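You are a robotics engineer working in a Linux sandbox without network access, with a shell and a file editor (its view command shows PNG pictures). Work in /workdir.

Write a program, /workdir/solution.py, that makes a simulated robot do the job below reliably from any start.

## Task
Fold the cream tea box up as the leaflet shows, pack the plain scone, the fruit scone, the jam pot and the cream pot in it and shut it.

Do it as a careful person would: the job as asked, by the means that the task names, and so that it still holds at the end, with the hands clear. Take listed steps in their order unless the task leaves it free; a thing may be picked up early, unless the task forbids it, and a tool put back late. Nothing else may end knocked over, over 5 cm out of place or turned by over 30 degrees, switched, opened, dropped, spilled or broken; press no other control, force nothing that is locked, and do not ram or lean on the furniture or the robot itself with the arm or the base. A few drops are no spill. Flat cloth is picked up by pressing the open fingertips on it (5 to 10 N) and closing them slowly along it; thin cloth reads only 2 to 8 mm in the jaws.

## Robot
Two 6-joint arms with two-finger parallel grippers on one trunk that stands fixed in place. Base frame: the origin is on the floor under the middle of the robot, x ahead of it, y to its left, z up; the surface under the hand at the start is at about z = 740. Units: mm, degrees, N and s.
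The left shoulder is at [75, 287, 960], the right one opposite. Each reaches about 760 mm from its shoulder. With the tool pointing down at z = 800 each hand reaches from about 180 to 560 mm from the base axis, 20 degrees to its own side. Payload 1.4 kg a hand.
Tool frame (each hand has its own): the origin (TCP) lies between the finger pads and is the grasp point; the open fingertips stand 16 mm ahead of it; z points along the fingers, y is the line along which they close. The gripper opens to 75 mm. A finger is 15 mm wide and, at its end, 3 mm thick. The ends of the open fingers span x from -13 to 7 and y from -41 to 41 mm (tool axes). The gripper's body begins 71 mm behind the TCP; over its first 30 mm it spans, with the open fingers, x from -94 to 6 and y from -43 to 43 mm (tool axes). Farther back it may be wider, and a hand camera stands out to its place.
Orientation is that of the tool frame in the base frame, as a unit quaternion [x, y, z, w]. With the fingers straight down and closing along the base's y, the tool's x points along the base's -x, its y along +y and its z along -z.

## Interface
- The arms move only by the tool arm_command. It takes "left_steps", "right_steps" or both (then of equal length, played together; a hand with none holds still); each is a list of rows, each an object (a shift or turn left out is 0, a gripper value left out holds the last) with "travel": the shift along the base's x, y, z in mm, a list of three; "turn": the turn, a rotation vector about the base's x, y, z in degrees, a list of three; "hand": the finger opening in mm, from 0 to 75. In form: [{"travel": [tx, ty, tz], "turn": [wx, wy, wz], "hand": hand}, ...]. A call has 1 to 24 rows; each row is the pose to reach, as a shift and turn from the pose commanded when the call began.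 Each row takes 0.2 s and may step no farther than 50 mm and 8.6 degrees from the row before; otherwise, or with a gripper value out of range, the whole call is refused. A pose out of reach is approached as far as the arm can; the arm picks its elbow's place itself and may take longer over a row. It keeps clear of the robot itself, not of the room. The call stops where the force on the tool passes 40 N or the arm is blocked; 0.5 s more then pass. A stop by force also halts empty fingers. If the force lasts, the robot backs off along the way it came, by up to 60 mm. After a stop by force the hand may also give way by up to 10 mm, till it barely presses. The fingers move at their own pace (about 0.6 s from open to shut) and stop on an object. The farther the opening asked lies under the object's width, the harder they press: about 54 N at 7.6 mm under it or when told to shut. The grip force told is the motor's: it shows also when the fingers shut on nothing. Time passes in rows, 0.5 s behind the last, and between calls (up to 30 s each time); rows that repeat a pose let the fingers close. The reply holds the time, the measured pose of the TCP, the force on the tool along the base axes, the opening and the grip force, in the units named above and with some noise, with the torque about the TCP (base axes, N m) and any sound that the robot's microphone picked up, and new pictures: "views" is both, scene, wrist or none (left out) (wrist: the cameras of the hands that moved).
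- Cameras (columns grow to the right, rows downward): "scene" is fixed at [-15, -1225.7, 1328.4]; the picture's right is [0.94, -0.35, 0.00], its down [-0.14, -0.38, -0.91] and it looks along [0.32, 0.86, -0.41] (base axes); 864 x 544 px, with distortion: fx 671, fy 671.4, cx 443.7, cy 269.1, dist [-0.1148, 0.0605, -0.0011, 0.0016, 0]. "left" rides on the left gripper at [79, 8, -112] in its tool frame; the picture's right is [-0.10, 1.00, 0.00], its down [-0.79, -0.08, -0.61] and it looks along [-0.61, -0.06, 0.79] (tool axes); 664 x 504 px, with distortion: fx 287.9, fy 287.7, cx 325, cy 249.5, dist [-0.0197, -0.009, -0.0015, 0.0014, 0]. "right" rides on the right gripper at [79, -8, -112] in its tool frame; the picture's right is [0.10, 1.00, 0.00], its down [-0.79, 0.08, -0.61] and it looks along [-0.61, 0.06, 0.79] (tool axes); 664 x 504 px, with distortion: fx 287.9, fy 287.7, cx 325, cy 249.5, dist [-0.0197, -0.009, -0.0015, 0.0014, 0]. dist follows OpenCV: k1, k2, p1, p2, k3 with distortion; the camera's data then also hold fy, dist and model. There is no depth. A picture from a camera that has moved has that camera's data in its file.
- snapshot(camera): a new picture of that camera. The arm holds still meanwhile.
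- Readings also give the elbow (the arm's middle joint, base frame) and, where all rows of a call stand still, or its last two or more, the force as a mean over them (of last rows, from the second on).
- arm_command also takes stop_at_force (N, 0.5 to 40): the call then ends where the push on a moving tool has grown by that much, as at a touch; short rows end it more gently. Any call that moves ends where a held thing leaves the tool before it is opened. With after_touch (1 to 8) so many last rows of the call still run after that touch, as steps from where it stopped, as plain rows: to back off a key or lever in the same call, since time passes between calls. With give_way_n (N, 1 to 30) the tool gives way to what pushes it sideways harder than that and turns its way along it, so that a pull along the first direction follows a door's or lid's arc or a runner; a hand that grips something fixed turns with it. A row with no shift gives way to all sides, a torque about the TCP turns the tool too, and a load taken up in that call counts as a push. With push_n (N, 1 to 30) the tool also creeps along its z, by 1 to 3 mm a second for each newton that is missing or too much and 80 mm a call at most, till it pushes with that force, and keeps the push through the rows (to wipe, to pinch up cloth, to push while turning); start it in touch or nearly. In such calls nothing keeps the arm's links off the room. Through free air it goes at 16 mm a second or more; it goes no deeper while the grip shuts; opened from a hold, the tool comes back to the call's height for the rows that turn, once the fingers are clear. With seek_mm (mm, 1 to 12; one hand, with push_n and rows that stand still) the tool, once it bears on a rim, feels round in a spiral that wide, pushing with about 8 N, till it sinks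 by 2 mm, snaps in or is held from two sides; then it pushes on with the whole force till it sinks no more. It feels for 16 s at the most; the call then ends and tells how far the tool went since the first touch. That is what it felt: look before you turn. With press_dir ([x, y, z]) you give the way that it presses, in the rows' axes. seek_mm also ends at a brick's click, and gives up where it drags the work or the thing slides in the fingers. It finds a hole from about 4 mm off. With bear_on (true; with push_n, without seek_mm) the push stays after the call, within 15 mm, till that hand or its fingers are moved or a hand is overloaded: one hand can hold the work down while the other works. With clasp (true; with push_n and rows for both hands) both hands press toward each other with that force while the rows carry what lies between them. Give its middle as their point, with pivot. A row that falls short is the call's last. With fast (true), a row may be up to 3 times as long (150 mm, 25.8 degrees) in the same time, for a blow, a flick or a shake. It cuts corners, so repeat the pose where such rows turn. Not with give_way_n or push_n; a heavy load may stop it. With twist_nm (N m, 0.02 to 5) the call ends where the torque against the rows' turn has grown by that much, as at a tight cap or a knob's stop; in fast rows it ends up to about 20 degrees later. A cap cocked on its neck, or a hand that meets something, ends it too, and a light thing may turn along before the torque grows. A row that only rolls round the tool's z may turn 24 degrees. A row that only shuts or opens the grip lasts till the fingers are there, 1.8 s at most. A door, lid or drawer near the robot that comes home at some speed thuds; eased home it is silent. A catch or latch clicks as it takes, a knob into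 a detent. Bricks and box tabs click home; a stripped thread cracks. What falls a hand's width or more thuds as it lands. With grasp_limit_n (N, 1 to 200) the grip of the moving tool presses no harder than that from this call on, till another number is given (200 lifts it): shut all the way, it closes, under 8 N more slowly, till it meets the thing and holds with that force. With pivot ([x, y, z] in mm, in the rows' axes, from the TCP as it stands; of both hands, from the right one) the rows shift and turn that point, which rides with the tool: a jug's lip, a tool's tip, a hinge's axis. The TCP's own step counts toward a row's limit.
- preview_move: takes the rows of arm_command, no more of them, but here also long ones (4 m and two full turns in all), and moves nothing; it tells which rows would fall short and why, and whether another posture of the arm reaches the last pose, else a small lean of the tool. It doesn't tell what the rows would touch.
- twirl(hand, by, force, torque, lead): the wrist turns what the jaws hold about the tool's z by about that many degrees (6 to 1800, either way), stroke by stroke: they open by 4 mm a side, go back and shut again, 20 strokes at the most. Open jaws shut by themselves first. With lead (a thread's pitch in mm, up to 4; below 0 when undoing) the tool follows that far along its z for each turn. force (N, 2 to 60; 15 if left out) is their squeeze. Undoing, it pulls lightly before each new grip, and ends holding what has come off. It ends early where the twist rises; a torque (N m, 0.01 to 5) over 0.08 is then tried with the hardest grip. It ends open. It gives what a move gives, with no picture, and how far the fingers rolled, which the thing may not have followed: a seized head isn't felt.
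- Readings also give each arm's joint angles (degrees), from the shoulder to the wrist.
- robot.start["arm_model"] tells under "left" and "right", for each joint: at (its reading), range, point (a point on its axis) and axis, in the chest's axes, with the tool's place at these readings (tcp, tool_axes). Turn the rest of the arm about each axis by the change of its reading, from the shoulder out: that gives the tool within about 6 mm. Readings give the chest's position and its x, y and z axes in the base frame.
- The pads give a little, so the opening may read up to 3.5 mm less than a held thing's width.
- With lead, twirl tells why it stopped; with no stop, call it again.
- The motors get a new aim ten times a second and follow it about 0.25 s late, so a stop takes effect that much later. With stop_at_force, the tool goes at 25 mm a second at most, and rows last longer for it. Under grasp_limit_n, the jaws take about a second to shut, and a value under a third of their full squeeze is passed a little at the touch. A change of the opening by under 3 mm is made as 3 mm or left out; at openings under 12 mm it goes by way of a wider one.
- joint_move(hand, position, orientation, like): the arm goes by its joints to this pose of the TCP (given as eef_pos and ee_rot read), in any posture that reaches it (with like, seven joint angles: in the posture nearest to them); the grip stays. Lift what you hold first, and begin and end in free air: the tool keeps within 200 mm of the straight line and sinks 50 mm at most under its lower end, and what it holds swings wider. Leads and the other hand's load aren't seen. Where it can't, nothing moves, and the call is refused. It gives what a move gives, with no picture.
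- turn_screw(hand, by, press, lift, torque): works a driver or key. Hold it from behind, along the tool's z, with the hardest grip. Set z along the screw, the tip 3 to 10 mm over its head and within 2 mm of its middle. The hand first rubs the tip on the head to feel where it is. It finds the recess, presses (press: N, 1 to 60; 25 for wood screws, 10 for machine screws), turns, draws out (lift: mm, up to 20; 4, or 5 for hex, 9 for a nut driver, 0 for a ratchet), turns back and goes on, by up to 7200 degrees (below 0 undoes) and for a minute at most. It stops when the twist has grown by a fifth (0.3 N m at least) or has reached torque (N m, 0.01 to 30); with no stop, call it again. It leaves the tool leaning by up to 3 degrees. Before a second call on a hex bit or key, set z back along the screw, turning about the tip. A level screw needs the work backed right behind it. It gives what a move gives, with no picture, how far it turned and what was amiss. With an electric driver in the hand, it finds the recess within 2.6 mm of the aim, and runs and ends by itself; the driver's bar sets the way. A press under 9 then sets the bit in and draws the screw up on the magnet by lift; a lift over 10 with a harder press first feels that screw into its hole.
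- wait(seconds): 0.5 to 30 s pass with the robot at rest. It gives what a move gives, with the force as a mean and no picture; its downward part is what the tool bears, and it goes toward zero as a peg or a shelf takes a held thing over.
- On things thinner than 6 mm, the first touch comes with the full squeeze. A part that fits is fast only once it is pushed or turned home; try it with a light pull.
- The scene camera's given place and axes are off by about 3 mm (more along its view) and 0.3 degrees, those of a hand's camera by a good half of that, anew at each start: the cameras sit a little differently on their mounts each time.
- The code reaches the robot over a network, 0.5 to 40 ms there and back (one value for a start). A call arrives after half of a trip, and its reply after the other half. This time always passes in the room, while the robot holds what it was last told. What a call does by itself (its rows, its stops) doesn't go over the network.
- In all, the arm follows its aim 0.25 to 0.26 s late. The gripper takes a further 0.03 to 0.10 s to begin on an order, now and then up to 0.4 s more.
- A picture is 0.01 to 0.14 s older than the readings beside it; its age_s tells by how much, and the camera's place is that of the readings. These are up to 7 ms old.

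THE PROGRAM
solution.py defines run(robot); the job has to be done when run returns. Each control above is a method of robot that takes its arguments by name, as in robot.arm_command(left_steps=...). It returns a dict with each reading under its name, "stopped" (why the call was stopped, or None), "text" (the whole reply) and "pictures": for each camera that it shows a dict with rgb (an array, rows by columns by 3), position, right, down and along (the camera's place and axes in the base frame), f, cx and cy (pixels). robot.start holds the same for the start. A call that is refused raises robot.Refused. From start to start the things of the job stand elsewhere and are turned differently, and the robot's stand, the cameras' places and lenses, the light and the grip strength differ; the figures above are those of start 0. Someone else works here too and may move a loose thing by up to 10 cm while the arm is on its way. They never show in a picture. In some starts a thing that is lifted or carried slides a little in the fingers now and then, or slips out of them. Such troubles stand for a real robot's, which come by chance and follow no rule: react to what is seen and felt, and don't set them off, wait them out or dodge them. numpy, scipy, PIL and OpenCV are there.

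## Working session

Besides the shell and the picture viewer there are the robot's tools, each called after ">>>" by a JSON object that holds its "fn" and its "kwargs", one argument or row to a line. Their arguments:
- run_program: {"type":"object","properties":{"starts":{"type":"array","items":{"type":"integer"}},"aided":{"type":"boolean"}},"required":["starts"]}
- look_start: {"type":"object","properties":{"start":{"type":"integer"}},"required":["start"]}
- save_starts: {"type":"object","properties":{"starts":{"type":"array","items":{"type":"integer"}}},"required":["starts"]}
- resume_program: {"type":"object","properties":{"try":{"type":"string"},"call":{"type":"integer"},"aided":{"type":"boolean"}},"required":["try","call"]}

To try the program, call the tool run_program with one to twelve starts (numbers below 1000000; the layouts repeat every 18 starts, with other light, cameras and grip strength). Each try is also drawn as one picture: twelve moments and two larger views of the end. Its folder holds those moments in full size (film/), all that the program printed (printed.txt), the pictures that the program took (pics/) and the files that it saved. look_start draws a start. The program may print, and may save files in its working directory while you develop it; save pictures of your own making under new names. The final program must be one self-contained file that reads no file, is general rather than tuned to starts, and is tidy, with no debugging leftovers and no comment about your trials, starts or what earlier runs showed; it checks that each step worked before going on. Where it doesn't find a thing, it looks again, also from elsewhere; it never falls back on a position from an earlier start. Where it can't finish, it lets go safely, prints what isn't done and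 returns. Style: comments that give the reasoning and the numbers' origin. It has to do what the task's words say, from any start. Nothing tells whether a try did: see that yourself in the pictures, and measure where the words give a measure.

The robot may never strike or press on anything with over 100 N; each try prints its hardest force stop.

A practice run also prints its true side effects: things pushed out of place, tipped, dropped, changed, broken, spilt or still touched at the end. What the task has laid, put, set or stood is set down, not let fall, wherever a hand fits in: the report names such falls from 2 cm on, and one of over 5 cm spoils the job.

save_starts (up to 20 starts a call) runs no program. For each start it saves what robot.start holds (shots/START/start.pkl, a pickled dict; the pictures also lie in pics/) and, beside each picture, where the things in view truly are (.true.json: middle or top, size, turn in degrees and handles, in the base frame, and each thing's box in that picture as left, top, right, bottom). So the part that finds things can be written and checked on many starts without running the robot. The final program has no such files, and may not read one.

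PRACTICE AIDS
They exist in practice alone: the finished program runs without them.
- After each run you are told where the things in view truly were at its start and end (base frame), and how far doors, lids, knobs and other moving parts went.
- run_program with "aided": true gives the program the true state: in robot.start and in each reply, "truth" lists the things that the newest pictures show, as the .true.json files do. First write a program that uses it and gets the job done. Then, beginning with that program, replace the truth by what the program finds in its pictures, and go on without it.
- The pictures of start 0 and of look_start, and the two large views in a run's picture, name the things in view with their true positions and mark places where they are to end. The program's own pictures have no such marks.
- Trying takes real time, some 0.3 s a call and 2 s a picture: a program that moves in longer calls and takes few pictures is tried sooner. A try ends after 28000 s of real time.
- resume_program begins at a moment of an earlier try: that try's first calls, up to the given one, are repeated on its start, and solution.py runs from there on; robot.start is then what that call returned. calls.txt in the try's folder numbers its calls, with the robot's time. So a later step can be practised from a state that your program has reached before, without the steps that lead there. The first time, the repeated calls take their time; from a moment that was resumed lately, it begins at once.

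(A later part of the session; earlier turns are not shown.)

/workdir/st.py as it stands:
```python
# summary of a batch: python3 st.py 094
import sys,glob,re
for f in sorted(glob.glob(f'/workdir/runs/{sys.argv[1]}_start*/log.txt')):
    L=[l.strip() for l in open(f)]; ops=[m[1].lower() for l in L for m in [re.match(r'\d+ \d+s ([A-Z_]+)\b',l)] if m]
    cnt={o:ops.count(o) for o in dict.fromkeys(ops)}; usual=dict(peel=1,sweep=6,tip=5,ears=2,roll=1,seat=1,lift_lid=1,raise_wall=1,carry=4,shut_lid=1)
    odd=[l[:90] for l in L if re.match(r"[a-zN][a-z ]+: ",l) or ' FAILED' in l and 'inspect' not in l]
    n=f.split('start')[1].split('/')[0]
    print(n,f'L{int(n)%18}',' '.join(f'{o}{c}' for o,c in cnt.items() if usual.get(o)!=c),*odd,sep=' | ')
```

```bash
cd /workdir && wc -l src/*.py && python3 st.py 094
```

```text
  314 src/a_core.py
  474 src/b_sight.py
  526 src/c_fold.py
  161 src/d_pack.py
  190 src/e_job.py
 1665 total
153 | L9 | slide1 nudge1 haul3
156 | L12 | slide1 sweep13 | raise the far side: no way for the arms | raise the far side: no way for the arms | raise the far side: no way for the arms | raise the far side: no way for the arms | raise the far side: no way for the arms | raise the far side: no way for the arms | raise the sides: could not raise the far side | raise the far side: no way for the arms | raise the far side: no way for the arms | raise the far side: no way for the arms | raise the far side: no way for the arms | raise the far side: no way for the arms | raise the far side: no way for the arms | raise the far side: no way for the arms | raise the sides: could not raise the far side | Not done: raise the sides, roll the front wall, turn the back ears in, fold the wings, fol
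159 | L15 | slide1 sweep7 nudge1 haul4
161 | L17 | slide1 sweep7 nudge1 haul3
162 | L0 | slide1 nudge1 haul1
163 | L1 | haul3 nudge1
166 | L4 | slide1 haul5 nudge1 roll2
169 | L7 | slide2 haul4 nudge1
170 | L8 | slide1 sweep7 haul5 nudge1
172 | L10 | peel2 slide1 haul1 nudge1
175 | L13 | slide1 nudge1 roll2 haul1
176 | L14 | slide1 nudge1 haul3
```

```bash
cd /workdir && python3 lg.py 094_start156 | cut -c1-220 | head -150
```

```text
12 survey (434,-38) 2.2 edge 222 [1.3 -1.3 1.7] [-1.4 0.4 1.1] | 12 PEEL | 12 SLIDE [401 -28] | 23 i [91 86] (405,-31) -0.4 | floor 0.6 | held | held RS=6 LS=45 BW=12 | 49 i [90 87] (406,-31) -0.8 LS=16/17 LFE=3/1? LBE=3
```

```bash
cd /workdir && cat src/a_core.py
```

```text
import collections
import contextlib
import itertools
import math
import re

import cv2
import numpy as np
from scipy.optimize import least_squares
from scipy.spatial.transform import Rotation

TABLE = 740.0                       # height of the table top
CARD = 2.7                          # thickness of the card
X, Y, Z = np.eye(3)
DOWN = np.diag([-1.0, 1.0, -1.0])   # fingers straight down, closing along y
TIP = np.array([0.0, 0.0, 16.0])    # the fingertips in the tool frame
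HANDS = ('left', 'right')
SIGN = {'left': 1, 'right': -1}     # the side of the base's y that a hand lives on
OTHER = {'left': 'right', 'right': 'left'}


class Trouble(Exception):
    """A step did not work."""


def vec(*v):
    return np.array(v, float)


def unit(v):
    return v / np.linalg.norm(v)


def cos_sin(degrees):
    return math.cos(math.radians(degrees)), math.sin(math.radians(degrees))


def turn(axis, degrees):
    """Rotation matrix about a unit axis."""
    (c, s), (x, y, z) = cos_sin(degrees), axis
    k = np.array([[0, -z, y], [z, 0, -x], [-y, x, 0]])
    return np.eye(3) + s * k + (1 - c) * k @ k


def from_rotvec(degrees):
    return Rotation.from_rotvec(degrees, degrees=True).as_matrix()


def to_rotvec(R):
    return Rotation.from_matrix(R).as_rotvec(degrees=True)


def orthonormal(M):
    u, _, v = np.linalg.svd(M)
    return u @ v


class Pose:
    """Place p and axes R of a tool or a frame; for a tool also the opening w (None: keep it)."""

    def __init__(self, p, R, w=None):
        self.p, self.R, self.w = np.array(p, float), R, w

    def at(self, point):
        return self.p + np.asarray(point, float) @ self.R.T

    def local(self, point):
        return (np.asarray(point, float) - self.p) @ self.R

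    def shifted(self, by):
        return Pose(self.p + by, self.R, self.w)

    def opened(self, w):
        return Pose(self.p, self.R, w)

    def tool(self, place, R, point=TIP, w=None):
        """The tool pose that puts a point of the tool at a place; place and R are given in this frame."""
        R = self.R @ R
        return Pose(self.at(place) - R @ point, R, w)

    @property
    def yaw(self):
        return math.degrees(math.atan2(self.R[1, 0], self.R[0, 0]))


# ---------------------------------------------------------------- arms

class Arm:
    """One arm: its chain, its latest readings and how far these lie from the truth."""

    JOINTS = [0, 1, 3, 4, 5, 6]     # the third of the seven readings belongs to no joint
    # Give of the joints in degrees per N m, from the lag under load: servo plus the flex that no reading shows.
    FLEX = vec(0.05, 0.05, 0.17, 1.1, 0.5, 0.5)
    GIVE = np.degrees(1 / vec(200, 350, 250, 15, 15, 9)) + FLEX
    # The faults that part the readings from the truth: joint offsets (6, degrees), sag under the arm's own weight
    # (4, degrees per N m), shifts of the shoulder and of the tool (3 + 3, mm), and the camera's shift and turn on
    # its mount (3 mm + 3 degrees). Each has a usual value and a spread.
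    USUAL = np.r_[np.zeros(6), FLEX[1:5], np.zeros(12)]
    SPREAD = np.r_[1, 1, 1.5, 1.5, 1.5, 4, 0.05, 0.1, 0.4, 0.4, [5] * 3, [1.5] * 3, [2] * 3, [0.2] * 3]

    def __init__(self, start, hand):
        model, chest = start['arm_model'][hand], vec(*start['chest position'])
        self.hand = hand
        self.home = np.array(model['at'], float)[self.JOINTS]
        self.range = np.array(model['range'], float)[self.JOINTS]
        self.points = np.array(model['point'], float)[self.JOINTS] + chest
        self.axes = np.array([unit(a) for a in np.array(model['axis'], float)[self.JOINTS]])
        self.tool = Pose(chest + model['tcp'], orthonormal(np.array(model['tool_axes'], float).T))
        self.fault = self.USUAL
        self.read(start)
        self.command = self.reading

    def read(self, reply):
        h = self.hand
        self.reading = Pose(reply[h + '_eef_pos'], Rotation.from_quat(reply[h + '_ee_rot']).as_matrix())
        self.q = np.array(reply[h + '_joint angles'], float)[self.JOINTS]
        self.force = np.array(reply[h + '_contact_force'], float)
        self.width, self.squeeze = reply[h + '_width'], reply[h + '_grip_force']

    def chain(self, q):
        """The tool's pose and each joint's point and axis at the joint angles q."""
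        R, t, points, axes = np.eye(3), np.zeros(3), [], []
        for point, axis, angle in zip(self.points, self.axes, q - self.home):
            points.append(R @ point + t)
            axes.append(R @ axis)
            r = turn(axis, angle)
            t, R = t + R @ (point - r @ point), R @ r
        return Pose(R @ self.tool.p + t, R @ self.tool.R), np.array(points), np.array(axes)

    def solve(self, pose, q=None):
        """Joint angles for a pose, and the degrees left to the nearest joint end (below 0: out of reach)."""
        q = self.home if q is None else q
        for _ in range(40):
            now, points, axes = self.chain(q)
            miss = np.r_[pose.p - now.p, 200 * np.radians(to_rotvec(pose.R @ now.R.T))]
            if np.abs(miss).max() < 0.1:
                return q, min((q - self.range[:, 0]).min(), (self.range[:, 1] - q).min())
            J = np.r_[np.cross(axes, now.p - points).T, 200 * axes.T]
            step = np.degrees(np.linalg.solve(J.T @ J + 25 * np.eye(6), J.T @ miss))
            q = q + step * min(1, 20 / np.abs(step).max())
        return q, -np.linalg.norm(miss)

    def effects(self, q):
        """6 x 16 matrix: how the first 16 faults shift (mm) and turn (degrees) the tool at the angles q."""
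        pose, points, axes = self.chain(q)
        # Rough masses (kg) and centres of the links give the weight's torque on each joint.
        links = [(1, 1.2, (points[1] + points[2]) / 2), (2, 1.0, (points[2] + points[3]) / 2),
                 (3, 0.4, points[3]), (4, 0.4, points[4]), (5, 0.7, pose.at((-44, 0, -90)))]
        torque = [sum(m * np.cross(c - points[j], -9.81e-3 * Z) @ axes[j] for k, m, c in links if k >= j)
                  for j in range(1, 5)]
        J = np.r_[np.radians(np.cross(axes, pose.p - points)).T, axes.T]
        return np.c_[J, J[:, 1:5] * torque, np.eye(6, 3), np.eye(6, 3) @ pose.R]

    def camera_effects(self, camera):
        """How all the faults shift and turn the hand's camera, which is now read to be at that place."""
        effects = self.effects(self.q)
        effects[:3] += np.radians(np.cross(effects[3:].T, camera - self.reading.p)).T
        return np.c_[effects, np.kron(np.eye(2), self.reading.R)]

    def corrected(self, pose, q, way=1):
        """The true pose for a read one (way 1), or the reading for a true one (way -1)."""
        e = way * self.effects(q) @ self.fault[:16]
        return Pose(pose.p + e[:3], from_rotvec(e[3:]) @ pose.R, pose.w)

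    @property
    def pose(self):
        return self.corrected(self.reading, self.q)

    @property
    def aim(self):
        return self.corrected(self.command, self.q).opened(None)

    def as_read(self, pose):
        q = self.solve(pose, self.q)[0]
        pose = self.corrected(pose, q, -1)
        # The arm is straight at an elbow reading of 14. Should it sag through that, it cannot be led back.
        if self.solve(pose, q)[0][2] < 25:
            raise Trouble(f'the {self.hand} arm does not reach so far')
        return pose

    def pushing(self, pose, force, point=TIP):
        """The pose to command so that the soft arm stands at `pose` while `point` pushes with `force`."""
        q = self.solve(pose, self.q)[0]
        now, points, axes = self.chain(q)
        bent = self.chain(q + self.GIVE * (np.cross(axes, now.at(point) - points) @ force) / 1000)[0]
        return Pose(pose.p + bent.p - now.p, bent.R @ now.R.T @ pose.R, pose.w)


class Body:
    """Moves both arms through true poses."""

    SAFE = TABLE + 68               # fingertips at this height clear the open tray and all the food

    def __init__(self, robot):
        self.robot = robot
        self.arms = {h: Arm(robot.start, h) for h in HANDS}
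        self.clicks = 0

    def note(self, reply):
        for arm in self.arms.values():
            arm.read(reply)
        self.clicks += ' '.join(re.findall(r'heard:.*', reply['text'])).count('click')
        return reply

    def rows(self, hand, poses):
        now = self.arms[hand].command
        return [dict(travel=(p.p - now.p).tolist(), turn=to_rotvec(p.R @ now.R.T).tolist(),
                     **({} if p.w is None else {'hand': float(p.w)})) for p in poses]

    def paths(self, goals):
        """Goals (a pose or a list for each hand) as lists of equal length, in terms of the readings."""
        goals = {h: g if isinstance(g, list) else [g] for h, g in goals.items()}
        n = max(map(len, goals.values()))
        paths = {h: [self.arms[h].as_read(p) for p in g] for h, g in goals.items()}
        return {h: p + p[-1:] * (n - len(p)) for h, p in paths.items()}

    def move(self, goals, step=12, twist=4, rest=0, carrying=False, **options):
        """Straight lines through the goals at `step` mm and `twist` degrees a row, then `rest` rows still."""
        poses = {h: p + p[-1:] * rest for h, p in self.cut(self.paths(goals), step, twist).items()}
        idle = {h: arm.reading for h, arm in self.arms.items() if h not in goals}
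        while any(poses.values()):
            part = {h: p[:24] for h, p in poses.items()}
            reply = self.note(self.robot.arm_command(**{h + '_steps': self.rows(h, p) for h, p in part.items()},
                                                     **options))
            stopped, short = reply['stopped'], [h for h in part if h + ' hand out of reach' in reply['text']]
            aims = {h: part[h][-1] if h in part else arm.command for h, arm in self.arms.items()}
            for h, arm in self.arms.items():
                # A call that was cut short leaves the command where the hand has got to, a stop that of both hands.
                # An idle hand that was pressing has eased back since, unless it was the cause.
                stood = idle[h] if h in idle and f'({h} hand)' not in (stopped or '') else arm.reading
                arm.command = stood if stopped or h in short else aims[h]
            if stopped and 'left the tool' in stopped and not carrying:
                # Card that touched both fingers for a moment counts as a held thing; the move goes on.
                row = int(re.search(r'stopped in row (\d+)', reply['text']).group(1))
                left = len(next(iter(poses.values()))) - row + 1
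                poses = self.cut({h: poses[h][-left:] if h in poses else [aims[h].opened(None)] * left for h in HANDS},
                                 step, twist)
            elif stopped or short:
                raise Trouble(stopped or f'the {short[0]} hand could not get there')
            else:
                poses = {h: p[24:] for h, p in poses.items()}

    def cut(self, paths, step, twist):
        """The paths, from the present commands on, cut into rows."""
        last = {h: self.arms[h].command for h in paths}
        poses = {h: [] for h in paths}
        for goal in (dict(zip(paths, g)) for g in zip(*paths.values())):
            spin = {h: to_rotvec(goal[h].R @ last[h].R.T) for h in goal}
            n = math.ceil(max(max(np.linalg.norm(goal[h].p - last[h].p) / step, np.linalg.norm(spin[h]) / twist, 0.1)
                              for h in goal) - 1e-6)
            for h in goal:
                poses[h] += [Pose(last[h].p + (goal[h].p - last[h].p) * i / n,
                                  from_rotvec(spin[h] * i / n) @ last[h].R, goal[h].w) for i in range(1, n + 1)]
            last = goal
        return poses

    def possible(self, goals):
        try:
            paths = self.paths(goals)
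        except Trouble:
            return False
        reply = self.robot.preview_move(**{h + '_steps': self.rows(h, p) for h, p in paths.items()})
        return 'fall short' not in reply['text']

    def routes(self, goals, heights):
        """Ways from here to the goals: up, across and down; first straight, then with the hands ever more apart."""
        for apart in (None, 0, 60, 130):
            way = {}
            for h, goal in goals.items():
                now, goal = self.arms[h].aim, goal[0] if isinstance(goal, list) else goal
                a, b = (p.shifted(Z * max(0, heights.get(h, self.SAFE) - p.at(TIP)[2])) for p in (now, goal))
                # The wrist cannot roll through half a turn from DOWN, so a wide roll goes by way of the middle.
                rolls = [Pose(p.p, p.R @ DOWN).yaw for p in (a, b)]
                half = (turn(Z, sum(rolls) / 2) @ DOWN if abs(rolls[0] - rolls[1]) > 100 else
                        from_rotvec(to_rotvec(b.R @ a.R.T) / 2) @ a.R)
                across = [Pose((a.p + b.p) / 2, half, goal.w)]
                if apart is not None:
                    # Between x = 300 and 390 a hand is clear of the trunk and well within reach.
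                    across = [p.shifted(vec(np.clip(p.p[0], 300, 390) - p.p[0], SIGN[h] * apart, 0))
                              for p in [a] + across + [b]]
                way[h] = [a] + across + [b, goal]
            yield way

    def route(self, goals, heights):
        """A way that the arms can go, or None. Where a goal is a list, the way to its first pose, if all are in reach."""
        later = {h: g[1:] if isinstance(g, list) else [] for h, g in goals.items()}
        return next((way for way in self.routes(goals, heights) if self.possible({h: way[h] + later[h] for h in way})), None)

    def travel(self, goals, **heights):
        """Go through free air to the goals, with each hand's fingertips at least at its height."""
        way = self.route(goals, heights)
        if not way:
            raise Trouble('no way for the arms')
        self.move(way, step=45, twist=8.3, rest=1)
        self.settle(goals)

    def settle(self, hands):
        """In free air a hand rests within 4 mm of its command; if not, the command was lost track of."""
        lost = {h: arm.aim for h, arm in self.arms.items()
                if h in hands and np.linalg.norm(arm.command.p - arm.reading.p) > 6}
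        if lost:
            self.wait(0.5)
            lost = {h: p for h, p in lost.items() if np.linalg.norm(self.arms[h].pose.p - p.p) > 5}
            for h in lost:
                self.arms[h].command = self.arms[h].reading
            if lost:
                self.move(lost)

    def grip(self, hand, width, limit=200):
        self.note(self.robot.arm_command(**{hand + '_steps': [{'hand': width}] * 2}, grasp_limit_n=limit))
        return self.arms[hand].width

    def wait(self, seconds):
        self.note(self.robot.wait(seconds=seconds))
```

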